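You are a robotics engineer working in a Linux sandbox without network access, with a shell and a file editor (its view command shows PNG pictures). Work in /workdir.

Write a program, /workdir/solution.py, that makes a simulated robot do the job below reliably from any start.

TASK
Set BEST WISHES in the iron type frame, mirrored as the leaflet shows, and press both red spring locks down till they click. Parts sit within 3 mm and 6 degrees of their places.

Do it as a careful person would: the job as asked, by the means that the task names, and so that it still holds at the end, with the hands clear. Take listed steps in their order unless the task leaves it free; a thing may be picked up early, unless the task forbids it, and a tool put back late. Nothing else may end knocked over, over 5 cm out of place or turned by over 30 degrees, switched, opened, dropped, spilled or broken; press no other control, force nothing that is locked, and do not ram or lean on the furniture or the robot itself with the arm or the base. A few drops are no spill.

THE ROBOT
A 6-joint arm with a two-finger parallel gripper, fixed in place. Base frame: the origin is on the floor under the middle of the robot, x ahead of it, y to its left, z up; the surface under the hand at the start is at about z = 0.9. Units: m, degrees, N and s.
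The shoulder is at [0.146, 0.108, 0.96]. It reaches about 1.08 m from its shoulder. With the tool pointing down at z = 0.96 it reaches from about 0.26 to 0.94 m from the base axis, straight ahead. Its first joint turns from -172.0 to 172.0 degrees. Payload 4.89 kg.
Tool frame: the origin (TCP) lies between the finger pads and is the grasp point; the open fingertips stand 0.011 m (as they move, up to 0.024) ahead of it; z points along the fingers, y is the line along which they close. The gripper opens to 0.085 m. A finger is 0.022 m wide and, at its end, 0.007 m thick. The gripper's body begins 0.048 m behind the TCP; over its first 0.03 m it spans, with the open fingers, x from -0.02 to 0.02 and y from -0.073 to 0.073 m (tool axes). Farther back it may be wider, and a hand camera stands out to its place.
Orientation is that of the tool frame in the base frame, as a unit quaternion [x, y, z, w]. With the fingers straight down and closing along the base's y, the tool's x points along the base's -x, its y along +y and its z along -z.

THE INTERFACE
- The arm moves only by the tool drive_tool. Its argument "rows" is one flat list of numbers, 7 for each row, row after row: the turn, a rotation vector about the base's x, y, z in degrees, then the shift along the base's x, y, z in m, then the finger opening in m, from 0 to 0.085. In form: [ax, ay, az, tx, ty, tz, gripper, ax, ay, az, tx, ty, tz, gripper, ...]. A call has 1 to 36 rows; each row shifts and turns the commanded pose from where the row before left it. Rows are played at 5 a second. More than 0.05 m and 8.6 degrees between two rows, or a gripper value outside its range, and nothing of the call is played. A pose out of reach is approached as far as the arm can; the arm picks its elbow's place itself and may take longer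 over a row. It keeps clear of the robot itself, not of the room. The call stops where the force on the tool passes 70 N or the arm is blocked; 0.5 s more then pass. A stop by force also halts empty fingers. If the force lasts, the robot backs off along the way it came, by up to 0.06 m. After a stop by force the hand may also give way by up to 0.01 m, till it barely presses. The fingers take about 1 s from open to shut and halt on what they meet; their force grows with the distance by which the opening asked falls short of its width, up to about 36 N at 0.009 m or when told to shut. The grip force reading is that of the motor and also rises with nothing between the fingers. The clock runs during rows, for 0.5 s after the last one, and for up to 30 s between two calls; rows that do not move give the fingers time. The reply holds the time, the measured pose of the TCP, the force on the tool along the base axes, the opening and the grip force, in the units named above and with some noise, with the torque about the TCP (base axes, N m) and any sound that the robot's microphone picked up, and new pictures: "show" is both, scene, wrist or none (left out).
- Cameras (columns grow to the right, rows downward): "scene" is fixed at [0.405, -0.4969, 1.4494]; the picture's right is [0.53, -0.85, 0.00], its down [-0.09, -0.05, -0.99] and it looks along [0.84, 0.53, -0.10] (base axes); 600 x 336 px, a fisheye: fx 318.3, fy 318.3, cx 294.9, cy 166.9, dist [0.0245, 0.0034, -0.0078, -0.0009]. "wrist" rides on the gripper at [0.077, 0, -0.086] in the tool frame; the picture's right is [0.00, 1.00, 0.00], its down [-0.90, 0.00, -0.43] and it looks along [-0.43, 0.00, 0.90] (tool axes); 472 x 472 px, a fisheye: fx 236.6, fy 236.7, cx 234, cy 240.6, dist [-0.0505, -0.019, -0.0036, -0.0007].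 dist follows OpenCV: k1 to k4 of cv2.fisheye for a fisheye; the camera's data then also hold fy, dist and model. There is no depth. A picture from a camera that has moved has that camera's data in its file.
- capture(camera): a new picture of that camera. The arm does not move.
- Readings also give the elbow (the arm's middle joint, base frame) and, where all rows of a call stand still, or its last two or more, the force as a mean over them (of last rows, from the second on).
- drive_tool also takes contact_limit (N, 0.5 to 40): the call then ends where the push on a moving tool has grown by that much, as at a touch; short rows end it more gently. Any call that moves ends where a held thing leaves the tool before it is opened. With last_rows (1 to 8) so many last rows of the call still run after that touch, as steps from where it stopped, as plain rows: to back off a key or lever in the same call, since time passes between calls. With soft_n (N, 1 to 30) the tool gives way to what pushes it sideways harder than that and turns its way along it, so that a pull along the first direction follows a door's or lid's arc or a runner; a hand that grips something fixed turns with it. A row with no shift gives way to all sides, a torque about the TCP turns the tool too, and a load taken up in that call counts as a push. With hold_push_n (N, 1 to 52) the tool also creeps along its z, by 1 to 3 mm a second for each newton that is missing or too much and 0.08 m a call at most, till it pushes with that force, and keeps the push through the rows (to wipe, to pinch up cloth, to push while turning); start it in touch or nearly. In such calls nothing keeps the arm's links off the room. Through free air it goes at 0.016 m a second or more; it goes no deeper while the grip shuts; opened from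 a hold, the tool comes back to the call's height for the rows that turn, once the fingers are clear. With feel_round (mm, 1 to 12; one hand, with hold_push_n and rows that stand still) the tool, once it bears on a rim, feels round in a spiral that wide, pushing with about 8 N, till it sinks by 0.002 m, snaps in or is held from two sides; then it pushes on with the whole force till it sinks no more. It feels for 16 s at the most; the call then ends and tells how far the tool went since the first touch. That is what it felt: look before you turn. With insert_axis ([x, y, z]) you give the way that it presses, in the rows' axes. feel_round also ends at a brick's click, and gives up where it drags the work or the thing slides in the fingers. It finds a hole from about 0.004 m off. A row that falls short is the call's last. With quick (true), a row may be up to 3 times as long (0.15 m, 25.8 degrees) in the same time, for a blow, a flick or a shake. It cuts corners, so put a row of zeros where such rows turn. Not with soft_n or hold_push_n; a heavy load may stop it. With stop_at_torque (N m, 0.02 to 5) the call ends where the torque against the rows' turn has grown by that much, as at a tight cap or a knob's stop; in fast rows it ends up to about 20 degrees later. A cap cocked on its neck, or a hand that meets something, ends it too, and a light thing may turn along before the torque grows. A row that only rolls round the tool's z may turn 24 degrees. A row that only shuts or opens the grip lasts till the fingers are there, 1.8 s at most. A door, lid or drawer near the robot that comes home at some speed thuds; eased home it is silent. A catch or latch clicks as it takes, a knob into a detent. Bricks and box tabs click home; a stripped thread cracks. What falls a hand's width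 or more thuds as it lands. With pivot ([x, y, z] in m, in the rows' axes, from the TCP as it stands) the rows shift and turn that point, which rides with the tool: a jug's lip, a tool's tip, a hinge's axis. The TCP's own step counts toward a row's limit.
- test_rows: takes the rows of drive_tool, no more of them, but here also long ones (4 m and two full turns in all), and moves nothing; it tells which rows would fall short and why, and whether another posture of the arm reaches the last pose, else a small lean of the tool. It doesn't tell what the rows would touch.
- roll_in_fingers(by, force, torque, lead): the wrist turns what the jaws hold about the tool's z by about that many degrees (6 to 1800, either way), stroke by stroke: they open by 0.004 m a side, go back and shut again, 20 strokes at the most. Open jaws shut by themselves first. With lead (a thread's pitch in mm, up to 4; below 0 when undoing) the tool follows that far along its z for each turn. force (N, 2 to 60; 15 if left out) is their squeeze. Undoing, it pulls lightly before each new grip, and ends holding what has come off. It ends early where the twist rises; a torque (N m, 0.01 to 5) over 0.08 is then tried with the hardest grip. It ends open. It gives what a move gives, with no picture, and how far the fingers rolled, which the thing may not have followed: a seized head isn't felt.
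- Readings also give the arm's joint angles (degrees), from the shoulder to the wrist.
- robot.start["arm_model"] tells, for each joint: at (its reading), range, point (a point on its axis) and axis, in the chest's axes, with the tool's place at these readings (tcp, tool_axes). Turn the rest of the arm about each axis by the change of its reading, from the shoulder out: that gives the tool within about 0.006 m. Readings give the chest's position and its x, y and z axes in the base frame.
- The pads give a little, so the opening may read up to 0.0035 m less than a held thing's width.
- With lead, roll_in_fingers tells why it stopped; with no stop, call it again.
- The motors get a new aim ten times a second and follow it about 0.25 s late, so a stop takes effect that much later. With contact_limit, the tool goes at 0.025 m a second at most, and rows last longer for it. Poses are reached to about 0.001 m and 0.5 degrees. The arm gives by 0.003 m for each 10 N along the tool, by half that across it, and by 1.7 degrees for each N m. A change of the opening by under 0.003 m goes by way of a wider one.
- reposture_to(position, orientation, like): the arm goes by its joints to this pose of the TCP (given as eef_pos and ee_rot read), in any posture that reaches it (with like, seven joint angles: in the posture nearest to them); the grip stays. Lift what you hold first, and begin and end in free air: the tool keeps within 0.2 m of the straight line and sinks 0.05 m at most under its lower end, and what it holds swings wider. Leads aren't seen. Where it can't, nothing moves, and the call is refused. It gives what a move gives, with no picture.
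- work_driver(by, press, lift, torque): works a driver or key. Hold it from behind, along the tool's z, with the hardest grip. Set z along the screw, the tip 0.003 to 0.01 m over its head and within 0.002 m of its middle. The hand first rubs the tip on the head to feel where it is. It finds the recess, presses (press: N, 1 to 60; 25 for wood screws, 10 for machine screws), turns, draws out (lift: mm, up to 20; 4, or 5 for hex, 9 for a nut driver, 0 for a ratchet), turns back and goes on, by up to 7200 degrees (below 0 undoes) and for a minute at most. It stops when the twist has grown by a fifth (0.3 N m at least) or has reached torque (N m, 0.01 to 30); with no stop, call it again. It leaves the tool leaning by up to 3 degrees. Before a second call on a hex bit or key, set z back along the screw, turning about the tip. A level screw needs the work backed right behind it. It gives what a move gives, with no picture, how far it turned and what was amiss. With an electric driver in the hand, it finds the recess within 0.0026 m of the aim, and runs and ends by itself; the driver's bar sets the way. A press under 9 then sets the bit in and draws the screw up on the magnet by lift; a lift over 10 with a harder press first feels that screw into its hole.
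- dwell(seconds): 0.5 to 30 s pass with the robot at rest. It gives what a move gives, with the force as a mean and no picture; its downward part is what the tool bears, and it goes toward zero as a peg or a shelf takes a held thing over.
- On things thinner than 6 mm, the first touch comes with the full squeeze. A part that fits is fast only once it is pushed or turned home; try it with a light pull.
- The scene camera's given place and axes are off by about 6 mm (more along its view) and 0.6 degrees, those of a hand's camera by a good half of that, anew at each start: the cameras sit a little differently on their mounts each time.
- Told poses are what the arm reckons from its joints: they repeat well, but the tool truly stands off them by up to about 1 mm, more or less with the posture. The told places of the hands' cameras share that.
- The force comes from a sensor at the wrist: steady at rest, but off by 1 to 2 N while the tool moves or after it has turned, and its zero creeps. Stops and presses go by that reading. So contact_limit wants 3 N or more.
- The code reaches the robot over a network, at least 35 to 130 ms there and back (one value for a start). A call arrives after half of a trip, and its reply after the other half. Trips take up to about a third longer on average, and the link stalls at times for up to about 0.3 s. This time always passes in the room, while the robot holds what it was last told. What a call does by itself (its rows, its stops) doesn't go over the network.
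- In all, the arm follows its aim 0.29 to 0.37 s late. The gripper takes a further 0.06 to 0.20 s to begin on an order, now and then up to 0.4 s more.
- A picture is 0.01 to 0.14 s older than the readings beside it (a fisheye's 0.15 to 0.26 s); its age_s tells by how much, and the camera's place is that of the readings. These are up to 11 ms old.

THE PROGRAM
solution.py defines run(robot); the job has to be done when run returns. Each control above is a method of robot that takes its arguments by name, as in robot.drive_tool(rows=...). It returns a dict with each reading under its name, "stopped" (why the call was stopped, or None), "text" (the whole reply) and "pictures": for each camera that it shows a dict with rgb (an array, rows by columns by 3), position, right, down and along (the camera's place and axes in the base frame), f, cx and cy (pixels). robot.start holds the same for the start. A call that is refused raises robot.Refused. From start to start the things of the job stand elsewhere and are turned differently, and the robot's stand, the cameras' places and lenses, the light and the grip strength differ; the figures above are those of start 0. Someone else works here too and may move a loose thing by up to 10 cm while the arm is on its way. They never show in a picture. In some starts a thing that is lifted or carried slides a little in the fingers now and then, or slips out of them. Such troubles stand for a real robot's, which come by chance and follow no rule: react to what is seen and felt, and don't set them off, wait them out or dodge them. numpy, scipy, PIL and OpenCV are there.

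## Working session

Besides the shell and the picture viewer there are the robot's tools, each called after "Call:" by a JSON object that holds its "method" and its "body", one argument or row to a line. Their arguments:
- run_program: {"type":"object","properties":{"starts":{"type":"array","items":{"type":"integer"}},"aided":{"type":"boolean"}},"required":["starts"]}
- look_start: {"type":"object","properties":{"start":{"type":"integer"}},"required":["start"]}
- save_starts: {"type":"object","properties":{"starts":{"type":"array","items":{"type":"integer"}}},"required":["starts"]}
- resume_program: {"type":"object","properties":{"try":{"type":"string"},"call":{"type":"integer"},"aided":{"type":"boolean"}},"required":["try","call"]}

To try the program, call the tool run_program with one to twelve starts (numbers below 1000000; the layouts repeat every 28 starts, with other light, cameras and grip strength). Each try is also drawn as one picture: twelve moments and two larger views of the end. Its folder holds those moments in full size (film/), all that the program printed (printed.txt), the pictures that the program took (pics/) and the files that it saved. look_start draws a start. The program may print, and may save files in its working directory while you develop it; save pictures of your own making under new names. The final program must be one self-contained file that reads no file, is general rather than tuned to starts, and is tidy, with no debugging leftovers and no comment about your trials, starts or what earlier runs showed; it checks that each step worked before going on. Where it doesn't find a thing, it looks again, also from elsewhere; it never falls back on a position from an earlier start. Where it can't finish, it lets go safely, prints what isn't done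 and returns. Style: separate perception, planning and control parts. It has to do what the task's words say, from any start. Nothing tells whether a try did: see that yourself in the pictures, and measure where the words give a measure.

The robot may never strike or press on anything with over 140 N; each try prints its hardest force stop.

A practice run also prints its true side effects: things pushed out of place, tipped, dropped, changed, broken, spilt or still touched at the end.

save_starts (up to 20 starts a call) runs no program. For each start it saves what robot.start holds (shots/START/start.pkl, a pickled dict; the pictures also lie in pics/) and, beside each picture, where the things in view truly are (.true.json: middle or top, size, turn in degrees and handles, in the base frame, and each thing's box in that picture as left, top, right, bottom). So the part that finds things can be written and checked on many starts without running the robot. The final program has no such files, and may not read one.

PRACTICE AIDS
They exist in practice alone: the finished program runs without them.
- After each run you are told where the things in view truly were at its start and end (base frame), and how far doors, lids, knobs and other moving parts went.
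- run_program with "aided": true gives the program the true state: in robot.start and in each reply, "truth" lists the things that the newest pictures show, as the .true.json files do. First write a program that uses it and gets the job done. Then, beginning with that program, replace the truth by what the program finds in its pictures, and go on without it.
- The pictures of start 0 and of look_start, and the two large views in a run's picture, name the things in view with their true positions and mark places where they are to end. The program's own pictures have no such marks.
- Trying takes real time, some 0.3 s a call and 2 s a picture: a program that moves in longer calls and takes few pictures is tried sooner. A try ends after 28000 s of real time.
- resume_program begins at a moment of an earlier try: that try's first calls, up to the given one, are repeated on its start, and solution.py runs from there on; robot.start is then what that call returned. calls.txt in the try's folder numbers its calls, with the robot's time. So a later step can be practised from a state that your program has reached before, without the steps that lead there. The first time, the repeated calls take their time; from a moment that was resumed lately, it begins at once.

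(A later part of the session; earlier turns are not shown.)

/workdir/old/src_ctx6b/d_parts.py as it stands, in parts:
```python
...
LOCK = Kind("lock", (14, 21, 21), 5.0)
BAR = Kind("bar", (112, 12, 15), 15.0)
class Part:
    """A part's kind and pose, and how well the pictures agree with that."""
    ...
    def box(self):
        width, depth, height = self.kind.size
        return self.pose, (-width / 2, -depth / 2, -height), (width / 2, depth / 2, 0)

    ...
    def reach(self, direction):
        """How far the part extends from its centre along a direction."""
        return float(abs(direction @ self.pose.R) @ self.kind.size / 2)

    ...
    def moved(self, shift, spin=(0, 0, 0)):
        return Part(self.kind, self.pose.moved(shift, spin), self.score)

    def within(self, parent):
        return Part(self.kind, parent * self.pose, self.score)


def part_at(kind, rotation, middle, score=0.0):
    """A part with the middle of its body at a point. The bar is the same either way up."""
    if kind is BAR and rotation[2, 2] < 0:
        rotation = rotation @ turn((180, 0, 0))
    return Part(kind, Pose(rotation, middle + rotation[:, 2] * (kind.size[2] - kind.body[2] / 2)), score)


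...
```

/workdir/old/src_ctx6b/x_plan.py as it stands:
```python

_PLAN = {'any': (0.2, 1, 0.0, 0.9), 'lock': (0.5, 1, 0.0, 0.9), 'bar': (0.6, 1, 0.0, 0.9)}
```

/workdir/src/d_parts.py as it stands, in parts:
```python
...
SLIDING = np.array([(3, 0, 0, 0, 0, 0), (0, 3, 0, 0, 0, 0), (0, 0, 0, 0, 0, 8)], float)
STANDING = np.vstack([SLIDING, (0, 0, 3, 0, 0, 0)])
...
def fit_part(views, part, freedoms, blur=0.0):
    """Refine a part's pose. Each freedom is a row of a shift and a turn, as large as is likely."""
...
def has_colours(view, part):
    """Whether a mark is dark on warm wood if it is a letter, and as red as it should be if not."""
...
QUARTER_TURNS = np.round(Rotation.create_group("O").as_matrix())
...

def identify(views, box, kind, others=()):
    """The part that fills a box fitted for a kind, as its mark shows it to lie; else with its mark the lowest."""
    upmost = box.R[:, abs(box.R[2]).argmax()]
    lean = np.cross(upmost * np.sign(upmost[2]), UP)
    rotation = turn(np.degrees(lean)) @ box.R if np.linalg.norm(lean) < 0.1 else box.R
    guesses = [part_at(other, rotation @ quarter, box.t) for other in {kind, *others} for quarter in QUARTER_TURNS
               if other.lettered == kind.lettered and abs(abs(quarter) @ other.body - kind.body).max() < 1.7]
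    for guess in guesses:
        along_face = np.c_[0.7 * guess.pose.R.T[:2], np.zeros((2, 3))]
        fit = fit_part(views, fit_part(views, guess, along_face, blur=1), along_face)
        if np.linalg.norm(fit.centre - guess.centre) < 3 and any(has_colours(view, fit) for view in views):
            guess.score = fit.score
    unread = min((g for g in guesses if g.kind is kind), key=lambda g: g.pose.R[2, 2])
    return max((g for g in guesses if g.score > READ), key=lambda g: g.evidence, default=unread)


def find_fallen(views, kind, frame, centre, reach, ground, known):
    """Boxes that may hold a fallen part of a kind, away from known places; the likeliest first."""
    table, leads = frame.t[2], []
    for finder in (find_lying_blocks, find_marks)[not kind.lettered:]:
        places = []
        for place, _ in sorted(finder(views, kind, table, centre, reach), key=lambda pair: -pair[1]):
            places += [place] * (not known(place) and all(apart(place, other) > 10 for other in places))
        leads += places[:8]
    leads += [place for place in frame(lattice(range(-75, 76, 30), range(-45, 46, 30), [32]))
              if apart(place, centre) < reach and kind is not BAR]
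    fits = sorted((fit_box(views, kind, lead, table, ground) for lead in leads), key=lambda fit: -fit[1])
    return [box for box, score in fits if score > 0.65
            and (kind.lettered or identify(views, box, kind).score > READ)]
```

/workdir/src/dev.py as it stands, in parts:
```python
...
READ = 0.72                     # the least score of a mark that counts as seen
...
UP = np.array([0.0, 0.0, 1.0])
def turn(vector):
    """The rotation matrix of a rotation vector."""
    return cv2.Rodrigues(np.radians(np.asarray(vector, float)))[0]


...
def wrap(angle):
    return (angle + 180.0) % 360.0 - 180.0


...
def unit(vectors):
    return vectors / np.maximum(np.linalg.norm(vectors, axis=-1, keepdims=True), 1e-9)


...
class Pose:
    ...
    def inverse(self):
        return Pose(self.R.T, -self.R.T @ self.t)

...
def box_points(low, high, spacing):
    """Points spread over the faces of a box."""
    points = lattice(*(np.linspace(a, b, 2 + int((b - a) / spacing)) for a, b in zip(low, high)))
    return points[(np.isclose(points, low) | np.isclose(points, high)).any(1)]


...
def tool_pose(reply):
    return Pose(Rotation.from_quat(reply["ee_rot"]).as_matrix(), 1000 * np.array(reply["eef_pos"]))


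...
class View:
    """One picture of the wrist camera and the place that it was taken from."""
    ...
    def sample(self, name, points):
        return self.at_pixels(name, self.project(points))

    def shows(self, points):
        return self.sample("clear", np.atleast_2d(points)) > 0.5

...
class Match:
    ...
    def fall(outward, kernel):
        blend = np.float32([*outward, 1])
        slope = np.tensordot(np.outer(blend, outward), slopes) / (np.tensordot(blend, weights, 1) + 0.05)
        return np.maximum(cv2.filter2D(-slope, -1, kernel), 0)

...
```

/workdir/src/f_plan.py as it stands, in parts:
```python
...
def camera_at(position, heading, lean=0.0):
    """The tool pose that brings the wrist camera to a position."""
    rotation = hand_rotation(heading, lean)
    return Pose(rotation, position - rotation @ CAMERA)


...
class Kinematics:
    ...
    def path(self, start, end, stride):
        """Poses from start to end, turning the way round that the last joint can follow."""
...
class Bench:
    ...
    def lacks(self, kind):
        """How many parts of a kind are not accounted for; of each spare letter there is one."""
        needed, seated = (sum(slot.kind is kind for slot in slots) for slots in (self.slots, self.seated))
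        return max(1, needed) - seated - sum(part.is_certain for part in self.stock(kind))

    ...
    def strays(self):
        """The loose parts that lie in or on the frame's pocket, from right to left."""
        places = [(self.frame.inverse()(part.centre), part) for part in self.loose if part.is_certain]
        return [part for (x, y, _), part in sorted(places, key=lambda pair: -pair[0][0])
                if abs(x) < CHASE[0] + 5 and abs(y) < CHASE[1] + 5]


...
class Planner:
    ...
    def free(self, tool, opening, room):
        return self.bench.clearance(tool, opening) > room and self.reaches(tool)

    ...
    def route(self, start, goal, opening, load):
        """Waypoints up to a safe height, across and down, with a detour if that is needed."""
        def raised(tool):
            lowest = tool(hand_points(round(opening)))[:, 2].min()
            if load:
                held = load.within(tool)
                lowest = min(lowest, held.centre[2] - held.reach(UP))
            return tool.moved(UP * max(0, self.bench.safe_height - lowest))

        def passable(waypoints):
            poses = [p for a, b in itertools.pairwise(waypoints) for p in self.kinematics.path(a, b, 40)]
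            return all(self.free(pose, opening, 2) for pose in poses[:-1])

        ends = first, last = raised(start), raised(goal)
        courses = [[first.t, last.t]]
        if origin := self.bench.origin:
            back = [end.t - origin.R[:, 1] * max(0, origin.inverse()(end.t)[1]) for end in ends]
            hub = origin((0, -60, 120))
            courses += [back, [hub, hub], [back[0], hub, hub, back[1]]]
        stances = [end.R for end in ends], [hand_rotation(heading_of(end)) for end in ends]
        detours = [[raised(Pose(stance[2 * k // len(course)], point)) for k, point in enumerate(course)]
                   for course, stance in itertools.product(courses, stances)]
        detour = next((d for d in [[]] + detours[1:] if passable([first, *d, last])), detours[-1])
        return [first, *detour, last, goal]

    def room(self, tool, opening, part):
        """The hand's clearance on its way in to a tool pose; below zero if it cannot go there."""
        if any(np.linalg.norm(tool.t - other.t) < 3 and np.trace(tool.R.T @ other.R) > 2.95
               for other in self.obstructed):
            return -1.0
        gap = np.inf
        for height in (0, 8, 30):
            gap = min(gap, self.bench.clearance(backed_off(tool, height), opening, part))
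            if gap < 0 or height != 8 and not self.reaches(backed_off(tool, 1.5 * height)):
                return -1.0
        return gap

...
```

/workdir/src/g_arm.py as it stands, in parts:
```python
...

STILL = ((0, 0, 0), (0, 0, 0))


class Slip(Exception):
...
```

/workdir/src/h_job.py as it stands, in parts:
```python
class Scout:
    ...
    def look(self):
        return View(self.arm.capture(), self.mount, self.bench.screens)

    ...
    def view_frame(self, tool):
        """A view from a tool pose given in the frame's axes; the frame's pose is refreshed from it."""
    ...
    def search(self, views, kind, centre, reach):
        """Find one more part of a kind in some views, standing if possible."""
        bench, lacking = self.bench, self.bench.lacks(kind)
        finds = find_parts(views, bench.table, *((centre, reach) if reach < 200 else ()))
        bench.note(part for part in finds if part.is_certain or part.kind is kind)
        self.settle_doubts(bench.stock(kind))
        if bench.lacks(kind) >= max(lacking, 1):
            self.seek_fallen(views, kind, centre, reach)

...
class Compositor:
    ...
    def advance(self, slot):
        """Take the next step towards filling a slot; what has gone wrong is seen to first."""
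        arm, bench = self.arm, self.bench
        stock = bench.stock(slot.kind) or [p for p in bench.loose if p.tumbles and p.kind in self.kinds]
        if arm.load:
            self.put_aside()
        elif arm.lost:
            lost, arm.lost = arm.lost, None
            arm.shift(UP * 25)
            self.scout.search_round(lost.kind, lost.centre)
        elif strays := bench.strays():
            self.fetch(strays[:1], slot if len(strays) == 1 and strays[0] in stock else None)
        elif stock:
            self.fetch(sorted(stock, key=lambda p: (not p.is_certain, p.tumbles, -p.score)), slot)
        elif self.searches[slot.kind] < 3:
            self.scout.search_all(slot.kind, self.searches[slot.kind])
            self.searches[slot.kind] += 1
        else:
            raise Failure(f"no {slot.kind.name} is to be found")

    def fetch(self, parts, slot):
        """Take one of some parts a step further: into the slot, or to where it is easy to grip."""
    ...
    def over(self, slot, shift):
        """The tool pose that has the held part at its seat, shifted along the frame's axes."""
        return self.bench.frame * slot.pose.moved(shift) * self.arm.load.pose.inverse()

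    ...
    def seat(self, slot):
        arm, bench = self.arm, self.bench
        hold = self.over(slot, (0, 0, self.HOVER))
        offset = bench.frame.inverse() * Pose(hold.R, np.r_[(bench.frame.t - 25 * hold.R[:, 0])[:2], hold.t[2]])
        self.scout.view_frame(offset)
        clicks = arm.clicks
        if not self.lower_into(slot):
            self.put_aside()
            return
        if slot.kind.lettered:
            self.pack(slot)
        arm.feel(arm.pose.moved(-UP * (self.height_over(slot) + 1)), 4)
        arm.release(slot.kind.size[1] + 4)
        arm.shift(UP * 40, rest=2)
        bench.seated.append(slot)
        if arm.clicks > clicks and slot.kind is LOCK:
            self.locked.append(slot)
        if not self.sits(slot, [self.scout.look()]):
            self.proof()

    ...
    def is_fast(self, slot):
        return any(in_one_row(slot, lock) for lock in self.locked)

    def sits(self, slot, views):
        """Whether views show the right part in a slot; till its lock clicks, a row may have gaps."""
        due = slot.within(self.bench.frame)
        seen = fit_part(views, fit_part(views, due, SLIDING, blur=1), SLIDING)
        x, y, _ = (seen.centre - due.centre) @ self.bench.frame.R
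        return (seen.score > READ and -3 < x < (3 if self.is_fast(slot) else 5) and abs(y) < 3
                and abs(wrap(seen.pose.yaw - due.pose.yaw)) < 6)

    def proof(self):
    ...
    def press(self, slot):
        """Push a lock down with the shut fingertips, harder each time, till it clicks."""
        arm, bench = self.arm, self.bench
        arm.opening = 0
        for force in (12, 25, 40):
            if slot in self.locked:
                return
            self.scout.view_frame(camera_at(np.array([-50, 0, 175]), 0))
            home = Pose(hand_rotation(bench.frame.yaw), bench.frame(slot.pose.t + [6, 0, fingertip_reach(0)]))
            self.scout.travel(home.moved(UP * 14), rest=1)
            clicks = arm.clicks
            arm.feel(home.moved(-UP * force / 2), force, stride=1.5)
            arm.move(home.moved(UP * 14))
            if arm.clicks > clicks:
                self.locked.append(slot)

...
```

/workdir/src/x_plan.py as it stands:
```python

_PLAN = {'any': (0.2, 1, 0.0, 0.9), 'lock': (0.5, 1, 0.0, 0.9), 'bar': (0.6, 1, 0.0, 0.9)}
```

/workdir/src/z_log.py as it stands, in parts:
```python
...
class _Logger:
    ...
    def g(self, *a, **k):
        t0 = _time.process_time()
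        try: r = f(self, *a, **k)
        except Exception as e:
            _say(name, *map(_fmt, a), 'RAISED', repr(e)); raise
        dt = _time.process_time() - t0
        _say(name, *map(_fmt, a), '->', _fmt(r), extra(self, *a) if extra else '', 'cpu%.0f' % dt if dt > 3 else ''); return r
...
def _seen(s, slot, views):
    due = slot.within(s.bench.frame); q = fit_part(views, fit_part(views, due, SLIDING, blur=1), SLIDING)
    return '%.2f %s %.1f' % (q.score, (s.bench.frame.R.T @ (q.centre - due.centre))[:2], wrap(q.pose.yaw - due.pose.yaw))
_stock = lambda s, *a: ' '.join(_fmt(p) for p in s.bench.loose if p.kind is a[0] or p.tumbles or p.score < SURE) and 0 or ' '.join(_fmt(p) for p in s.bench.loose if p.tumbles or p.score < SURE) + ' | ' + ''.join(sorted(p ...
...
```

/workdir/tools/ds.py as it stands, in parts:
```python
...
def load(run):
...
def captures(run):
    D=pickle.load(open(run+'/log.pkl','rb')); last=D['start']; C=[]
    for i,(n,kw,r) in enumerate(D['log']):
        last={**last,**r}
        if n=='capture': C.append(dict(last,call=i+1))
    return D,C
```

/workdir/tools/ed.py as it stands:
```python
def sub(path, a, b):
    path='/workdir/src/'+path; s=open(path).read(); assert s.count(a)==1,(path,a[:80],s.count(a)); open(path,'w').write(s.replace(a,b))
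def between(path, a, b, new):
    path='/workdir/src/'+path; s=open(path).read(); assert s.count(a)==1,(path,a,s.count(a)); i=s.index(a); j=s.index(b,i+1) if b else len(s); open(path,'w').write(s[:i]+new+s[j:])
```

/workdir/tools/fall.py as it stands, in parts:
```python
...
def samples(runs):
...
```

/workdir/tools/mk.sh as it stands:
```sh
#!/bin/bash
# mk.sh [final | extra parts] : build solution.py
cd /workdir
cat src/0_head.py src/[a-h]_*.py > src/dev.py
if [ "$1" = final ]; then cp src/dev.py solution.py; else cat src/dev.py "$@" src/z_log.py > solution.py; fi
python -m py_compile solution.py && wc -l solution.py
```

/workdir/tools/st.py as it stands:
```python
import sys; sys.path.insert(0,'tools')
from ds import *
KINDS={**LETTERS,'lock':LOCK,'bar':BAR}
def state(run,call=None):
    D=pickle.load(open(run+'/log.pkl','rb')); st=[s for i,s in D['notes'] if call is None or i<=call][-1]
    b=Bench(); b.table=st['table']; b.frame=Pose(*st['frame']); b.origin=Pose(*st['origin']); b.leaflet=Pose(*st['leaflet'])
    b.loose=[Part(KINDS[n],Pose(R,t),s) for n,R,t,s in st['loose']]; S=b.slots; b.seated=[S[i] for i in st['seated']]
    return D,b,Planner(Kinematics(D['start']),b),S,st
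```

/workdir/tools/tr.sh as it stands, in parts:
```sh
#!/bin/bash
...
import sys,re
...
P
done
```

```bash
cd /workdir && cat > tools/lowload.py <<'E'
import sys; sys.path.insert(0,'tools')
from st import *
for run,c,hold in (('029_start13',608,605),('029_start18',644,641)):
    D,b,pl,S,st=state('runs/'+run,c); L=D['log']; p=[q for q in b.loose if q.tumbles][0]; load=p.within(tool_pose(L[hold-1][2]).inverse())
    pose=tool_pose(L[c-2][2]); out=[]
    for row in np.reshape(L[c-1][1]['rows'],(-1,7)):
        pose=pose.moved(1000*row[3:6],row[:3]); h=load.within(pose); x=b.frame.inverse()(h.centre); out.append('(%.0f,%.0f) %.0f'%(x[0],x[1],x[2]-h.reach(UP)))
    print(run,*out,sep='  ')
E
python tools/lowload.py
python - <<'E'
import sys; sys.path.insert(0,'tools')
from ed import *
between('f_plan.py','''        def passable(waypoints):''','''        ends = first, last''','''        def over(waypoints):
            return [raised(pose) for a, b in itertools.pairwise(waypoints) for pose in self.kinematics.path(a, b, 38)]

''')
between('f_plan.py','''        detour = next((d for d in''','''
    def room(''','''        for detour in [[]] + detours[1:]:
            poses = over([first, *detour, last])
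            if all(self.free(pose, opening, 2) for pose in poses[:-1]):
                break
        return [first, *poses, goal]
''')
sub('f_plan.py','''            return [raised(pose) for a, b in itertools.pairwise(waypoints) for pose in self.kinematics.path(a, b, 38)]
''','''            return [raised(p) for a, b in itertools.pairwise(waypoints) for p in self.kinematics.path(a, b, 38)]
''')
# lock and bar by paint
between('d_parts.py','def identify(','def find_fallen(','''def letter_score(views, part):
    """How well the views show a block's letter, very near to where it should be."""
    along_face = np.c_[0.7 * part.pose.R.T[:2], np.zeros((2, 3))]
    fit = fit_part(views, fit_part(views, part, along_face, blur=1), along_face)
    return fit.score * (np.linalg.norm(fit.centre - part.centre) < 3 and any(has_colours(v, fit) for v in views))


def paint_score(views, part):
    """How well the views show the faces of a lock or the bar red where they should be, and only there."""
    half = part.kind.size / 2
    points = box_points(-half, half, 2.5)
    normals = np.sign(points) * np.isclose(abs(points), half)
    on_face, painted = abs(normals).sum(1) == 1, points[:, 2] > half[2] - part.kind.relief - 0.1
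    points, normals = part.pose(points - UP * half[2]), normals @ part.pose.R.T
    least, most = (0.3, np.inf) if part.kind is LOCK else (0.12, 0.6)
    seen, red = 0, 0
    for view in views:
        facing = on_face & view.shows(points) & ((unit(view.camera.t - points) * normals).sum(1) > 0.3)
        excess = view.sample("redness", points) - view.wood_redness
        seen, red = seen + facing, red + (facing & (excess > least) & (excess < most))
    right, wrong = (np.sum(red * where) / (np.sum(seen * where) + 1) for where in (painted, ~painted))
    return float(1 + right - wrong) / 2


def identify(views, box, kind, others=()):
    """The part that fills a box fitted for a kind, as its mark shows it to lie; else with its mark the lowest."""
    upmost = box.R[:, abs(box.R[2]).argmax()]
    lean = np.cross(upmost * np.sign(upmost[2]), UP)
    rotation = turn(np.degrees(lean)) @ box.R if np.linalg.norm(lean) < 0.1 else box.R
    guesses = [part_at(other, rotation @ quarter, box.t) for other in {kind, *others} for quarter in QUARTER_TURNS
               if other.lettered == kind.lettered and abs(abs(quarter) @ other.body - kind.body).max() < 1.7]
    unread = min((g for g in guesses if g.kind is kind), key=lambda g: g.pose.R[2, 2])
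    scored = [Part(g.kind, g.pose, (letter_score if kind.lettered else paint_score)(views, g)) for g in guesses]
    return max((part for part in scored if part.score > READ), key=lambda part: part.evidence, default=unread)


''')
sub('h_job.py','''        bench, lacking = self.bench, self.bench.lacks(kind)
        finds =''','''        bench, lacking = self.bench, self.bench.lacks(kind)
        self.view_frame(FRAME_LOOKOUT)
        finds =''')
sub('h_job.py','''self.scout.view_frame(camera_at(np.array([-50, 0, 175]), 0))''','''self.scout.view_frame(FRAME_LOOKOUT)''')
sub('g_arm.py','''STILL = ((0, 0, 0), (0, 0, 0))
''','''STILL = ((0, 0, 0), (0, 0, 0))
FRAME_LOOKOUT = camera_at(np.array([-50, 0, 175]), 0)
''')
sub('h_job.py','''        seen = fit_part(views, fit_part(views, due, SLIDING, blur=1), SLIDING)
        x, y, _ = (seen.centre - due.centre) @ self.bench.frame.R
        return (seen.score > READ and -3 < x < (3 if self.is_fast(slot) else 5) and abs(y) < 3
                and abs(wrap(seen.pose.yaw - due.pose.yaw)) < 6)
''','''        freedoms = STANDING if len(views) > 1 else SLIDING
        seen = fit_part(views, fit_part(views, due, freedoms, blur=1), freedoms)
        x, y, z = (seen.centre - due.centre) @ self.bench.frame.R
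        return (seen.score > READ and -3 < x < (3 if self.is_fast(slot) else 5) and abs(y) < 3 and z < 2.7
                and abs(wrap(seen.pose.yaw - due.pose.yaw)) < 6)
''')
sub('h_job.py','''        if not self.sits(slot, [self.scout.look()]):''','''        if slot.kind is BAR or not self.sits(slot, [self.scout.look()]):''')
sub('h_job.py','''            self.fetch(strays[:1], slot if len(strays) == 1 and strays[0] in stock else None)''','''            is_wanted = len(strays) == 1 and strays[0] in stock and slot.kind is not BAR
            self.fetch(strays[:1], slot if is_wanted else None)''')
sub('z_log.py','''q = fit_part(views, fit_part(views, due, SLIDING, blur=1), SLIDING)''','''fr = STANDING if len(views) > 1 else SLIDING; q = fit_part(views, fit_part(views, due, fr, blur=1), fr)''')
sub('z_log.py','''(q.centre - due.centre))[:2]''','''(q.centre - due.centre))''')
E
tools/mk.sh
cat > tools/proofz.py <<'E'
import sys,re; sys.path.insert(0,'tools')
from st import *
Z=collections.defaultdict(list)
for run in sorted(sum((glob.glob('runs/%s*'%k) for k in sys.argv[1:]),[])):
    D,C=captures(run)
    for l in open(run+'/trace.txt'):
        if ' proof -> True' not in l: continue
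        c=int(l.split()[0][1:]); _,b,pl,S,st=state(run,c); V=[View(r,st['mount']) for r in C if r['call']<=c][-2:]; o=[]
        for s in b.seated:
            due=s.within(b.frame); q=fit_part(V,fit_part(V,due,STANDING,blur=1),STANDING); e=(q.centre-due.centre)@b.frame.R
            if s.kind is not BAR: Z[s.kind.name].append([*e,q.score])
for k,z in Z.items(): z=np.array(z); print(k,len(z),'min',z.min(0).round(2),'max',z.max(0).round(2))
E
python tools/proofz.py 025 027 028_start[279] 029_start8
```

```text
2034 solution.py
* 84 min [-0.26 -0.41 -0.00  0.89] max [1.20 0.66 1.35 0.97]
T 42 min [-0.19  0.02  0.14  0.91] max [0.35 1.13 1.39 0.95]
S 126 min [-0.40 -0.51 -0.26  0.91] max [0.35 0.90 1.03 0.98]
E 84 min [-0.29 -0.45 -0.10  0.89] max [0.58 1.00 1.54 0.97]
B 42 min [ 0.13 -0.26  0.11  0.90] max [0.68 0.52 1.22 0.96]
H 42 min [-0.28 -0.59 -0.07  0.94] max [0.16 0.60 1.24 0.98]
I 42 min [-0.18 -0.58  0.02  0.90] max [0.15 0.91 1.22 0.97]
W 42 min [-0.31 -0.50 -0.10  0.90] max [0.14 0.85 1.17 0.96]
lock 56 min [ 0.01 -0.91  1.10  0.92] max [1.20 0.14 3.70 0.95]Traceback (most recent call last):
  File "/workdir/tools/lowload.py", line 4, in <module>
    D,b,pl,S,st=state('runs/'+run,c); L=D['log']; p=[q for q in b.loose if q.tumbles][0]; load=p.within(tool_pose(L[hold-1][2]).inverse())
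                                                    ~~~~~~~~~~~~~~~~~~~~~~~~~~~~~~~~~^^^
IndexError: list index out of range
```

```bash
cd /workdir && sed -i 's/state(.runs\/.+run,c);/state("runs\/"+run,c-16);/' tools/lowload.py && python tools/lowload.py; python - <<'E'
import sys; sys.path.insert(0,'tools')
from ed import *
sub('h_job.py','''        return (seen.score > READ and -3 < x < (3 if self.is_fast(slot) else 5) and abs(y) < 3 and z < 2.7
                and abs(wrap(seen.pose.yaw - due.pose.yaw)) < 6)''','''        return (seen.score > READ and -3 < x < (3 if self.is_fast(slot) else 5) and abs(y) < 3
                and z < (5 if slot.kind is LOCK else 2.7) and abs(wrap(seen.pose.yaw - due.pose.yaw)) < 6)''')
E
tools/mk.sh
cat > tools/redfall.py <<'E'
from fall import *
import fall
def extra():
    for run,c,k,p in (('029_start10',443,LOCK,(20,124,10.5)),('029_start11',747,LOCK,(-63.2,-75.8,10.3)),('029_start18',509,LOCK,(-4.8,80.5,7.2)),('028_start8',69,BAR,(15.5,-77.5,14.8))):
        D,C=captures('runs/'+run); _,b,pl,S,st=state('runs/'+run,c+3); V=[View(r,st['mount'],b.screens) for r in C if c<r['call']<c+25]
        yield run,k,b.origin(p),-1,b,V[:5],V[5:11] if '10' not in run else []
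fall.SAMPLES=[s for s in samples(['018']) if not s[1].lettered]+list(extra())
with mp.Pool(2) as P:
    for l in P.imap(one,range(len(fall.SAMPLES))): print(l,flush=True)
E
time python tools/redfall.py
```

```text
029_start13  (-44,108) 43  (-39,90) 40  (-34,72) 37  (-30,54) 35  (-25,37) 34  (-19,19) 32  (-14,1) 32  (-9,-16) 32  (-4,-34) 33  (1,-51) 34  (6,-69) 35  (11,-86) 37  (16,-103) 40  (20,-120) 43  (20,-120) 12  (20,-120) 12
029_start18  (-59,115) 43  (-49,98) 40  (-40,80) 38  (-30,63) 36  (-20,46) 34  (-10,29) 33  (0,12) 32  (11,-5) 32  (21,-22) 32  (31,-39) 33  (41,-55) 34  (51,-72) 35  (61,-88) 37  (71,-104) 40  (80,-120) 42  (80,-120) 12  (80,-120) 12
2034 solution.py
start16:77 bar tilt 89.0 rank 0/1 true 1.00 false 0.00 5s | fit 1.04 bar read 0.98 tilt 90 err [-0.10 -0.30  0.40]
start16:108 lock tilt 90.0 rank 0/2 true 0.77 false 0.74 7s | fit 0.89 lock read 0.96 tilt 84 err [ 0.40 -0.40 -0.50]
start16:139 lock tilt 90.0 rank 0/1 true 0.82 false 0.76 13s | fit 0.91 lock read 0.96 tilt 90 err [ 0.30 -0.30 -0.30]
start17:81 bar tilt 90.0 rank 0/1 true 1.02 false 0.00 4s | fit 1.08 bar read 0.98 tilt 90 err [-0.40 -0.70 -0.80]
start17:143 lock tilt 90.0 rank 0/3 true 0.85 false 0.63 5s | fit 0.88 lock read 1.00 tilt 90 err [-0.10 -0.40 -0.50]
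start17:175 lock tilt 90.0 rank 0/1 true 0.84 false 0.64 8s | fit 0.90 lock read 1.00 tilt 90 err [-0.70 -0.20 -0.50]
start19:85 lock tilt 90.0 rank 0/1 true 0.84 false 0.72 9s | fit 0.90 lock read 0.99 tilt 84 err [ 0.40  0.20 -0.40]
start19:148 lock tilt 66.0 rank 0/1 true 0.79 false 0.71 20s | fit 0.89 lock read 1.00 tilt 67 err [0.30 0.40 1.10]
029_start10 lock tilt -1 rank 0/1 true 0.91 false 0.69 23s
029_start11 lock tilt -1 rank 0/1 true 0.87 false 0.83 17s | fit 0.87 lock read 0.90 tilt 90 err [0.40 0.10 0.10]
029_start18 lock tilt -1 rank 0/1 true 0.82 false 0.74 22s | fit 0.59 lock read 0.00 tilt 168 err [ 8.30 18.30 15.20]
028_start8 bar tilt -1 rank 0/1 true 1.04 false 0.00 5s | fit 0.99 bar read 0.99 tilt 72 err [0.60 0.20 0.10]
real	1m26.026s
user	2m34.096s
sys	0m9.530s
```

```bash
cd /workdir && python - <<'E'
import sys; sys.path.insert(0,'tools')
from ed import *
sub('d_parts.py','''    lean = np.cross(upmost * np.sign(upmost[2]), UP)
    rotation = turn(np.degrees(lean)) @ box.R if np.linalg.norm(lean) < 0.1 else box.R
''','''    flat = turn(np.degrees(np.cross(upmost * np.sign(upmost[2]), UP))) @ box.R
    rotation = flat if abs(flat - box.R)[2] @ kind.body < 4 else box.R
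''')
E
tools/mk.sh src/x_plan.py
```

```text
2036 solution.py
```

Call:
{"method": "run_program", "body": {
  "starts": [14,10,11,13,18,12],
  "aided": true
}}

```text
start 14: the program ran to its end; ended at 1276 s after 643 calls; force stops 0; side effects: none; picture: runs/030_start14/film.png
truly, at the start (base frame, m): spacing bar middle [0.685, -0.1, 0.907], turned 73.0 degrees; letter t block middle [0.706, -0.285, 0.912], turned 138.0 degrees; letter s block middle [0.913, 0.108, 0.912], turned -136.0 degrees; letter e block middle [0.561, -0.4, 0.912], turned 59.0 degrees; letter b block middle [0.652, -0.035, 0.912], turned 5.0 degrees; diamond block middle [0.597, -0.183, 0.912], turned -34.0 degrees; letter e block middle [0.466, -0.286, 0.912], turned 15.0 degrees; letter h block middle [0.98, -0.096, 0.916], turned 114.0 degrees; letter s block middle [0.803, -0.351, 0.912], turned 177.0 degrees; letter i block middle [0.587, -0.252, 0.916], turned -139.0 degrees; letter w block middle [0.881, 0.056, 0.916], turned -106.0 degrees; spring lock middle [0.8, 0.084, 0.91], turned -163.0 degrees; spring lock middle [0.699, 0.0, 0.91], turned -48.0 degrees; iron type frame middle [0.788, -0.18, 0.911], turned -135.0 degrees; letter o block middle [0.592, -0.316, 0.916], turned -138.0 degrees; type tray middle [0.631, -0.315, 0.905], turned -132.0 degrees
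truly, at the end (base frame, m): spacing bar middle [0.789, -0.18, 0.92], turned -135.0 degrees; diamond block middle [0.78, -0.212, 0.925], turned -135.0 degrees; letter t block middle [0.821, -0.172, 0.925], turned -135.0 degrees; letter s block middle [0.811, -0.182, 0.925], turned 45.0 degrees; letter e block middle [0.798, -0.146, 0.925], turned -135.0 degrees; letter b block middle [0.791, -0.201, 0.925], turned -135.0 degrees; diamond block middle [0.832, -0.161, 0.925], turned 45.0 degrees; letter s block middle [0.777, -0.167, 0.925], turned -135.0 degrees; letter e block middle [0.801, -0.191, 0.925], turned -135.0 degrees; letter h block middle [0.788, -0.157, 0.925], turned 45.0 degrees; letter s block middle [0.808, -0.136, 0.925], turned -135.0 degrees; letter i block middle [0.769, -0.175, 0.925], turned 45.0 degrees; letter w block middle [0.759, -0.186, 0.925], turned -135.0 degrees; spring lock middle [0.745, -0.199, 0.924], turned -135.0 degrees; spring lock middle [0.769, -0.223, 0.924], turned -135.0 degrees; iron type frame middle [0.789, -0.18, 0.911], turned -135.0 degrees
truly, parts that move: left stock cupboard door turns from 0 (shut) to 108 (open) degrees: 0 at the start, 0 to 0 on the way, 0 at the end
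The type is set and both locks have clicked.

start 10: the program ran to its end; ended at 1662 s after 989 calls; force stops 0; side effects: none; picture: runs/030_start10/film.png
truly, at the start (base frame, m): spacing bar middle [0.661, 0.052, 0.907], turned -141.0 degrees; diamond block middle [0.788, 0.201, 0.916], turned 154.0 degrees; letter t block middle [0.487, 0.005, 0.912], turned -111.0 degrees; letter s block middle [0.842, -0.043, 0.912], turned 121.0 degrees; letter e block middle [0.605, -0.292, 0.916], turned -10.0 degrees; letter b block middle [0.706, 0.128, 0.912], turned -55.0 degrees; diamond block middle [0.793, -0.107, 0.912], turned 64.0 degrees; letter s block middle [0.928, 0.173, 0.912], turned 46.0 degrees; letter e block middle [0.519, -0.111, 0.916], turned 134.0 degrees; letter h block middle [0.891, 0.051, 0.916], turned 22.0 degrees; letter s block middle [0.856, -0.086, 0.912], turned 173.0 degrees; letter i block middle [0.375, -0.206, 0.912], turned -5.0 degrees; letter w block middle [0.556, 0.069, 0.912], turned 113.0 degrees; spring lock middle [0.753, -0.134, 0.91], turned -82.0 degrees; spring lock middle [0.555, -0.002, 0.91], turned -21.0 degrees; orange swatch card middle [0.342, -0.441, 0.915], turned -135.0 degrees
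truly, at the end (base frame, m): spacing bar middle [0.718, -0.039, 0.92], turned -135.0 degrees; diamond block middle [0.76, -0.02, 0.925], turned -135.0 degrees; letter t block middle [0.75, -0.03, 0.925], turned -135.0 degrees; letter s block middle [0.74, -0.04, 0.925], turned -135.0 degrees; letter e block middle [0.73, -0.05, 0.925], turned -135.0 degrees; letter b block middle [0.721, -0.06, 0.925], turned -135.0 degrees; diamond block middle [0.71, -0.071, 0.925], turned -135.0 degrees; letter s block middle [0.634, 0.047, 0.912], turned -135.0 degrees; letter e block middle [0.616, 0.12, 0.912], turned -135.0 degrees; letter h block middle [0.722, -0.012, 0.925], turned -135.0 degrees; letter s block middle [0.735, 0.003, 0.925], turned 44.0 degrees; letter i block middle [0.627, 0.039, 0.912], turned -135.0 degrees; letter w block middle [0.69, 0.104, 0.912], turned -135.0 degrees; spring lock middle [0.753, -0.134, 0.91], turned -82.0 degrees; spring lock middle [0.555, -0.002, 0.91], turned -21.0 degrees; iron type frame middle [0.718, -0.039, 0.911], turned -135.0 degrees
Stopped: Failure('a part would not go into its place')
Not done: set E, set H, set S, set I, set W, set lock, set lock, click a lock, click a lock

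start 11: the program ran to its end; ended at 779 s after 479 calls; force stops 0; side effects: none; picture: runs/030_start11/film.png
truly, at the start (base frame, m): spacing bar middle [0.444, -0.143, 0.907], turned -60.0 degrees; diamond block middle [0.898, -0.17, 0.912], turned -33.0 degrees; letter t block middle [0.565, -0.034, 0.912], turned 91.0 degrees; letter s block middle [0.759, -0.23, 0.912], turned -76.0 degrees; letter e block middle [0.375, -0.441, 0.912], turned 88.0 degrees; letter b block middle [0.922, -0.131, 0.912], turned -141.0 degrees; diamond block middle [0.371, -0.279, 0.916], turned 68.0 degrees; letter s block middle [0.605, -0.083, 0.912], turned -132.0 degrees; letter e block middle [0.461, -0.232, 0.912], turned 142.0 degrees; letter h block middle [0.523, -0.102, 0.912], turned 63.0 degrees; letter s block middle [0.491, -0.423, 0.916], turned -144.0 degrees; letter i block middle [0.344, -0.213, 0.912], turned 1.0 degrees; letter w block middle [0.477, -0.089, 0.912], turned -133.0 degrees; spring lock middle [0.806, 0.011, 0.91], turned -113.0 degrees; spring lock middle [0.673, -0.346, 0.91], turned -169.0 degrees; letter o block middle [0.422, -0.338, 0.916], turned -141.0 degrees
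truly, at the end (base frame, m): spacing bar middle [0.612, -0.215, 0.92], turned 45.0 degrees; diamond block middle [0.604, -0.247, 0.925], turned 44.0 degrees; letter t block middle [0.644, -0.207, 0.925], turned -135.0 degrees; letter s block middle [0.632, -0.173, 0.925], turned 45.0 degrees; letter e block middle [0.624, -0.227, 0.925], turned -135.0 degrees; letter b block middle [0.615, -0.237, 0.925], turned -135.0 degrees; diamond block middle [0.655, -0.197, 0.925], turned 45.0 degrees; letter s block middle [0.634, -0.217, 0.925], turned 45.0 degrees; letter e block middle [0.622, -0.182, 0.925], turned -135.0 degrees; letter h block middle [0.611, -0.192, 0.925], turned -136.0 degrees; letter s block middle [0.601, -0.203, 0.925], turned 44.0 degrees; letter i block middle [0.593, -0.21, 0.925], turned -136.0 degrees; letter w block middle [0.582, -0.221, 0.925], turned -136.0 degrees; spring lock middle [0.569, -0.235, 0.924], turned -136.0 degrees; spring lock middle [0.593, -0.259, 0.924], turned -135.0 degrees; iron type frame middle [0.612, -0.215, 0.911], turned -135.0 degrees
The type is set and both locks have clicked.

start 13: the program ran to its end; ended at 688 s after 317 calls; force stops 0; side effects: none; picture: runs/030_start13/film.png
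truly, at the start (base frame, m): spacing bar middle [0.598, -0.15, 0.907], turned -44.0 degrees; diamond block middle [0.716, -0.122, 0.912], turned -13.0 degrees; letter t block middle [0.522, -0.517, 0.912], turned 174.0 degrees; letter s block middle [0.87, -0.178, 0.916], turned -135.0 degrees; letter e block middle [0.404, -0.314, 0.912], turned 3.0 degrees; letter b block middle [0.728, 0.016, 0.912], turned -3.0 degrees; diamond block middle [0.598, -0.449, 0.916], turned 45.0 degrees; letter s block middle [0.874, 0.012, 0.912], turned 22.0 degrees; letter e block middle [0.554, -0.248, 0.912], turned -176.0 degrees; letter h block middle [0.921, -0.155, 0.916], turned 70.0 degrees; letter s block middle [0.646, -0.046, 0.912], turned -20.0 degrees; letter i block middle [0.634, -0.423, 0.916], turned -56.0 degrees; letter w block middle [0.815, -0.294, 0.912], turned 151.0 degrees; spring lock middle [0.546, -0.179, 0.91], turned -48.0 degrees; spring lock middle [0.627, -0.116, 0.91], turned 87.0 degrees; green swatch card middle [0.218, -0.528, 0.915], turned -135.0 degrees
truly, at the end (base frame, m): spacing bar middle [0.718, -0.25, 0.92], turned 45.0 degrees; diamond block middle [0.761, -0.232, 0.925], turned 45.0 degrees; letter t block middle [0.75, -0.242, 0.925], turned -135.0 degrees; letter s block middle [0.74, -0.253, 0.925], turned 45.0 degrees; letter e block middle [0.731, -0.262, 0.925], turned -135.0 degrees; letter b block middle [0.721, -0.272, 0.925], turned -135.0 degrees; diamond block middle [0.709, -0.286, 0.926], turned 135.0 degrees; letter s block middle [0.874, 0.012, 0.912], turned 22.0 degrees; letter e block middle [0.554, -0.248, 0.912], turned -176.0 degrees; letter h block middle [0.921, -0.155, 0.916], turned 70.0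 degrees; letter s block middle [0.646, -0.046, 0.912], turned -20.0 degrees; letter i block middle [0.634, -0.423, 0.916], turned -56.0 degrees; letter w block middle [0.815, -0.294, 0.912], turned 151.0 degrees; spring lock middle [0.546, -0.179, 0.91], turned -48.0 degrees; spring lock middle [0.627, -0.116, 0.91], turned 87.0 degrees; iron type frame middle [0.718, -0.251, 0.911], turned -135.0 degrees
Stopped: Failure('the * cannot be gripped where it is')
Not done: set *, set S, set E, set H, set S, set I, set W, set lock, set lock, click a lock, click a lock

start 18: the program ran to its end; ended at 1767 s after 1007 calls; force stops 0; side effects: none; picture: runs/030_start18/film.png
truly, at the start (base frame, m): spacing bar middle [0.464, -0.102, 0.907], turned -22.0 degrees; diamond block middle [0.839, -0.04, 0.916], turned 60.0 degrees; letter t block middle [0.644, -0.275, 0.912], turned -162.0 degrees; letter s block middle [0.866, 0.011, 0.912], turned 5.0 degrees; letter e block middle [0.314, -0.326, 0.912], turned 53.0 degrees; letter b block middle [0.745, -0.177, 0.912], turned 3.0 degrees; diamond block middle [0.669, -0.226, 0.912], turned -11.0 degrees; letter s block middle [0.55, -0.019, 0.912], turned -3.0 degrees; letter e block middle [0.541, -0.234, 0.912], turned -164.0 degrees; letter h block middle [0.73, 0.138, 0.912], turned 139.0 degrees; letter s block middle [0.521, -0.081, 0.912], turned -67.0 degrees; letter i block middle [0.347, -0.289, 0.912], turned -46.0 degrees; letter w block middle [0.791, -0.059, 0.916], turned 102.0 degrees; spring lock middle [0.528, 0.017, 0.91], turned -145.0 degrees; spring lock middle [0.697, -0.199, 0.91], turned -140.0 degrees; iron type frame middle [0.612, -0.145, 0.911], turned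 -135.0 degrees
truly, at the end (base frame, m): spacing bar middle [0.61, -0.142, 0.92], turned 46.0 degrees; diamond block middle [0.652, -0.123, 0.925], turned -133.0 degrees; letter t block middle [0.641, -0.134, 0.925], turned -133.0 degrees; letter s block middle [0.631, -0.144, 0.925], turned -133.0 degrees; letter e block middle [0.617, -0.109, 0.925], turned -134.0 degrees; letter b block middle [0.612, -0.164, 0.925], turned -133.0 degrees; diamond block middle [0.602, -0.175, 0.925], turned 47.0 degrees; letter s block middle [0.597, -0.131, 0.925], turned -134.0 degrees; letter e block middle [0.622, -0.154, 0.925], turned -133.0 degrees; letter h block middle [0.607, -0.119, 0.925], turned -134.0 degrees; letter s block middle [0.627, -0.099, 0.925], turned 46.0 degrees; letter i block middle [0.584, -0.143, 0.929], turned 12.0 degrees; letter w block middle [0.571, -0.16, 0.925], turned -134.0 degrees; spring lock middle [0.47, -0.117, 0.91], turned -135.0 degrees; spring lock middle [0.592, -0.186, 0.925], turned -133.0 degrees; iron type frame middle [0.61, -0.142, 0.911], turned -134.0 degrees
Stopped: Failure('a part would not go into its place')
Not done: set lock, click a lock, click a lock

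start 12: the program ran to its end; ended at 1159 s after 649 calls; force stops 0; side effects: none; picture: runs/030_start12/film.png
truly, at the start (base frame, m): spacing bar middle [0.58, -0.09, 0.907], turned 142.0 degrees; diamond block middle [0.974, 0.015, 0.912], turned -66.0 degrees; letter t block middle [0.577, -0.418, 0.912], turned 8.0 degrees; letter s block middle [0.6, -0.053, 0.912], turned 116.0 degrees; letter e block middle [0.634, -0.338, 0.916], turned -100.0 degrees; letter b block middle [0.946, 0.046, 0.912], turned 70.0 degrees; diamond block middle [0.655, -0.433, 0.912], turned 76.0 degrees; letter s block middle [0.824, -0.263, 0.912], turned -89.0 degrees; letter e block middle [0.484, -0.146, 0.912], turned -90.0 degrees; letter h block middle [0.673, -0.042, 0.912], turned -146.0 degrees; letter s block middle [0.793, -0.283, 0.912], turned -132.0 degrees; letter i block middle [0.565, -0.332, 0.912], turned -146.0 degrees; letter w block middle [0.85, -0.049, 0.916], turned -54.0 degrees; spring lock middle [0.77, 0.145, 0.91], turned 96.0 degrees; spring lock middle [0.649, -0.099, 0.91], turned -127.0 degrees
truly, at the end (base frame, m): spacing bar middle [0.754, -0.145, 0.92], turned -135.0 degrees; diamond block middle [0.745, -0.177, 0.925], turned 44.0 degrees; letter t block middle [0.786, -0.136, 0.925], turned -135.0 degrees; letter s block middle [0.773, -0.102, 0.925], turned -135.0 degrees; letter e block middle [0.766, -0.156, 0.925], turned -135.0 degrees; letter b block middle [0.756, -0.166, 0.925], turned -135.0 degrees; diamond block middle [0.796, -0.126, 0.925], turned 45.0 degrees; letter s block middle [0.776, -0.147, 0.925], turned 45.0 degrees; letter e block middle [0.763, -0.111, 0.925], turned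 -135.0 degrees; letter h block middle [0.753, -0.122, 0.925], turned -135.0 degrees; letter s block middle [0.742, -0.132, 0.925], turned 45.0 degrees; letter i block middle [0.735, -0.14, 0.925], turned -135.0 degrees; letter w block middle [0.724, -0.151, 0.925], turned -134.0 degrees; spring lock middle [0.734, -0.188, 0.924], turned 46.0 degrees; spring lock middle [0.71, -0.164, 0.924], turned -135.0 degrees; iron type frame middle [0.753, -0.145, 0.911], turned -135.0 degrees
The type is set and both locks have clicked.
```

```bash
cd /workdir; wc -l solution.py; tools/tr.sh runs/030_start13 | cut -c1-150 | tail -22; tools/tr.sh runs/030_start10 | cut -c1-140 | awk 'NR<=60'
```

```text
2036 solution.py
== runs/030_start13
c63 t97 take_stock . -> None | **BEEHILOSSSTWbll cpu47
c72 t143 ! None INJECTED: the held thing left the tool [6.9 -130.2 73.3]
c85 t157 search_round bar . -> None | **BEEHILOSSSTWbll cpu8
c205 t329 examine *[225.3 54.5 15.5] 0.92 -130.5 -> None
c217 t341 search_round * . -> None | *EHILOSSWll cpu3
c226 t360 ! None INJECTED: the held thing left the tool [30.6 1.3 81.7]
c251 t428 examine_all_round *~~~[36.2 18.7 26.4] 0.00 . -> *~~~[35.4 19. 26.3] 0.80 fit 0.92
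c251 t428 examine *~~~[36.2 18.7 26.4] 0.00 -134.8 -> *~~~[35.4 19. 26.3] 0.80 cpu4
c251 t428 search_round * . -> None *~~~[35.4 19. 26.3] 0.80 | *EHILOSSWll cpu60
c263 t466 examine_all_round *~~~[35.4 19. 26.3] 0.80 . -> *~~~[35.3 19.4 26.6] 0.82 fit 0.97
c263 t466 examine *~~~[35.4 19. 26.3] 0.80 -82.5 -> *~~~[35.3 19.4 26.6] 0.82 cpu4
c268 t493 pick G(*~~~[35.3 19.4 26.6] 0.82 h53 l-30 w33) -> False w38.9
c280 t531 examine_all_round *~~~[35.3 19.4 26.6] 0.82 . -> *~~~[33.3 19.4 26.7] 0.74 fit 0.92
c280 t531 examine *~~~[35.3 19.4 26.6] 0.82 -90.4 -> *~~~[33.3 19.4 26.7] 0.74
c286 t560 pick G(*~~~[33.3 19.4 26.7] 0.74 h-127 l28 w33) -> False w38.9
c298 t599 examine_all_round *~~~[33.3 19.4 26.7] 0.74 . -> *~~~[32.7 19.5 26.4] 0.73 fit 0.89
c298 t599 examine *~~~[33.3 19.4 26.7] 0.74 -90.8 -> *~~~[32.7 19.5 26.4] 0.73
c303 t624 pick G(*~~~[32.7 19.5 26.4] 0.73 h45 l-42 w34) -> False w40.0
c315 t669 examine_all_round *~~~[32.7 19.5 26.4] 0.73 . -> *~~~[31. 19.3 26.4] 0.86 fit 0.92
c315 t669 examine *~~~[32.7 19.5 26.4] 0.73 90.3 -> *~~~[31. 19.3 26.4] 0.86 cpu4
== runs/030_start10
c64 t109 take_stock . -> None | **BEEHILOSSSTWbll cpu62
c73 t155 ! None INJECTED: the held thing left the tool [-21.9 -98.7 73.1]
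c86 t172 search_round bar . -> None | **BEEHILOSSSTWbll cpu7
c170 t309 ! None INJECTED: the held thing left the tool [125.5 55. 82.9]
c183 t325 search_round E . -> None | *BEEHILOSSWll cpu9
c229 t399 examine *[-4.5 102. 11.5] 0.94 64.1 -> None
c241 t419 search_round * . -> None | *EHILOSSWll cpu13
c300 t522 sits E[-30.6 -16.9 24.5] 0.00 . -> True 0.80 [-0.1 0.4 0. ] -0.1
c327 t565 pick G(S[-298.7 -0.7 11.5] 0.95 h1 l-15 w21) -> True w20.8
c332 t573 put_down [-55.3 -120. 35.5] -> S[-59.7 -120. 11.4] 0.90
c341 t586 ! None INJECTED: the held thing left the tool [-60.1 -104.4 82.1]
c367 t655 examine_all_round S~[-44.3 -100.2 6.2] 0.00 . -> S~[-43.1 -100. 7.2] 0.92 fit 0.97
c367 t655 examine S~[-44.3 -100.2 6.2] 0.00 -135.3 -> S~[-43.1 -100. 7.2] 0.92 cpu3
c367 t655 search_round S . -> None S~[-43.1 -100. 7.2] 0.92 | ILOSWll cpu38
c380 t690 examine_all_round S~[-43.1 -100. 7.2] 0.92 . -> S~[-43.2 -99.9 7.1] 0.93 fit 0.94 cpu3
c380 t690 examine S~[-43.1 -100. 7.2] 0.92 63.1 -> S~[-43.2 -99.9 7.1] 0.93 cpu4
c384 t705 pick G(S~[-43.2 -99.9 7.1] 0.93 h-162 l40 w21) -> True w20.8
c389 t715 put_down [-99.8 -120. 25.2] -> S[-80.6 -120. 11.7] 0.90
c426 t776 sits I[9.9 -16.9 24.5] 0.00 . -> True 0.80 [-1.2 0.2 0. ] 0.4
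c441 t804 pack W[25. -16.9 24.5] 0.00 -> None [-2.2 -0.4 2.5]
c449 t813 sits E[-30.6 -16.9 24.5] 0.00 . -> False 0.41 [-3.9 2.1 -13.3] -1.9
c473 t882 examine_all_round E~~[-42.6 -55. 25.1] 0.00 . -> E~~[-42.7 -55. 25.1] 0.00 fit 1.00
c473 t882 examine E~~[-42.6 -55. 25.1] 0.00 -135.0 -> E~~[-42.7 -55. 25.1] 0.00
c473 t882 search_round E . -> None E~~[-42.7 -55. 25.1] 0.00 | EHLOSWll cpu48
c473 t882 proof -> False cpu50
c486 t907 put_down [-79. -120. 39.3] -> W[-80.1 -120. 10.2] 0.90
c500 t933 put_down [5. -120. 39.3] -> S[-0.7 -120. 9. ] 0.90
c504 t942 examine H[-17.9 -17.4 24.5] 0.93 -45.6 -> None
c516 t957 search_round H . -> None L[53.2 17.8 11.5] 0.81 E~~[-42.7 -55. 25.1] 0.00 | EHLLOSWll cpu7
c519 t973 pick G(H[-18.4 -17.2 24.5] 0.88 h90 l0 w16) -> False w22.4
c531 t996 examine_all_round E~~[-42.7 -55. 25.1] 0.00 . -> E~~[-42.5 -55.1 25.3] 0.00 fit 1.02
c531 t996 examine E~~[-42.7 -55. 25.1] 0.00 -63.3 -> E~~[-42.5 -55.1 25.3] 0.00 cpu4
c536 t1013 pick G(E~~[-42.5 -55.1 25.3] 0.00 h-109 l0 w13) -> True w13.2
c541 t1021 put_down [-40. -190. 36.5] -> E~~[-40. -184.6 12.1] 0.90
c548 t1037 pick G(H[-18.5 -17.6 24.5] 0.90 h-91 l0 w16) -> False w21.6
c560 t1063 examine_all_round E~~[-40. -184.6 12.1] 0.90 . -> E~~[-40.1 -184.5 11.9] 0.00 fit 0.87 cpu4
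c560 t1063 examine E~~[-40. -184.6 12.1] 0.90 45.1 -> E~~[-40.1 -184.5 11.9] 0.00 cpu4
c564 t1075 pick G(E~~[-40.1 -184.5 11.9] 0.00 h-1 l-50 w21) -> True w21.2
c569 t1084 put_down [-53.7 -184. 26.7] -> E~[-40.1 -184. 6.7] 0.90
c582 t1111 examine_all_round E~[-40.1 -184. 6.7] 0.90 . -> E~[-40.3 -184.1 6.5] 0.83 fit 0.94 cpu3
c582 t1111 examine E~[-40.1 -184. 6.7] 0.90 -134.9 -> E~[-40.3 -184.1 6.5] 0.83 cpu4
c586 t1122 pick G(E~[-40.3 -184.1 6.5] 0.83 h0 l-50 w21) -> True w21.2
c591 t1132 put_down [-58.7 -184. 26.7] -> E[-40.4 -184. 11.2] 0.90
c619 t1172 lower_into E[-30.6 -16.9 24.5] 0.00 -> False h29.6
c624 t1180 put_down [-33.6 -184. 39.5] -> E[-40. -184. 11.5] 0.90
c624 t1180 put_aside -> E[-40. -184. 11.5] 0.90
c652 t1215 lower_into E[-30.6 -16.9 24.5] 0.00 -> False h29.3
c657 t1224 put_down [-34.5 -184. 39. ] -> E[-40. -184. 11.5] 0.90
c657 t1224 put_aside -> E[-40. -184. 11.5] 0.90
c685 t1259 lower_into E[-30.6 -16.9 24.5] 0.00 -> False h29.3
c690 t1268 put_down [-34.2 -184. 39.5] -> E[-40. -184. 11.5] 0.90
c690 t1268 put_aside -> E[-40. -184. 11.5] 0.90
c718 t1302 lower_into E[-30.6 -16.9 24.5] 0.00 -> False h29.5
c723 t1311 put_down [-34.2 -184. 40.2] -> E[-40. -184. 11.5] 0.90
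c723 t1311 put_aside -> E[-40. -184. 11.5] 0.90
c751 t1346 lower_into E[-30.6 -16.9 24.5] 0.00 -> False h29.1
c756 t1355 put_down [-34.7 -184. 39.7] -> E[-40. -184. 11.5] 0.90
c756 t1355 put_aside -> E[-40. -184. 11.5] 0.90
c784 t1390 lower_into E[-30.6 -16.9 24.5] 0.00 -> False h29.7
```

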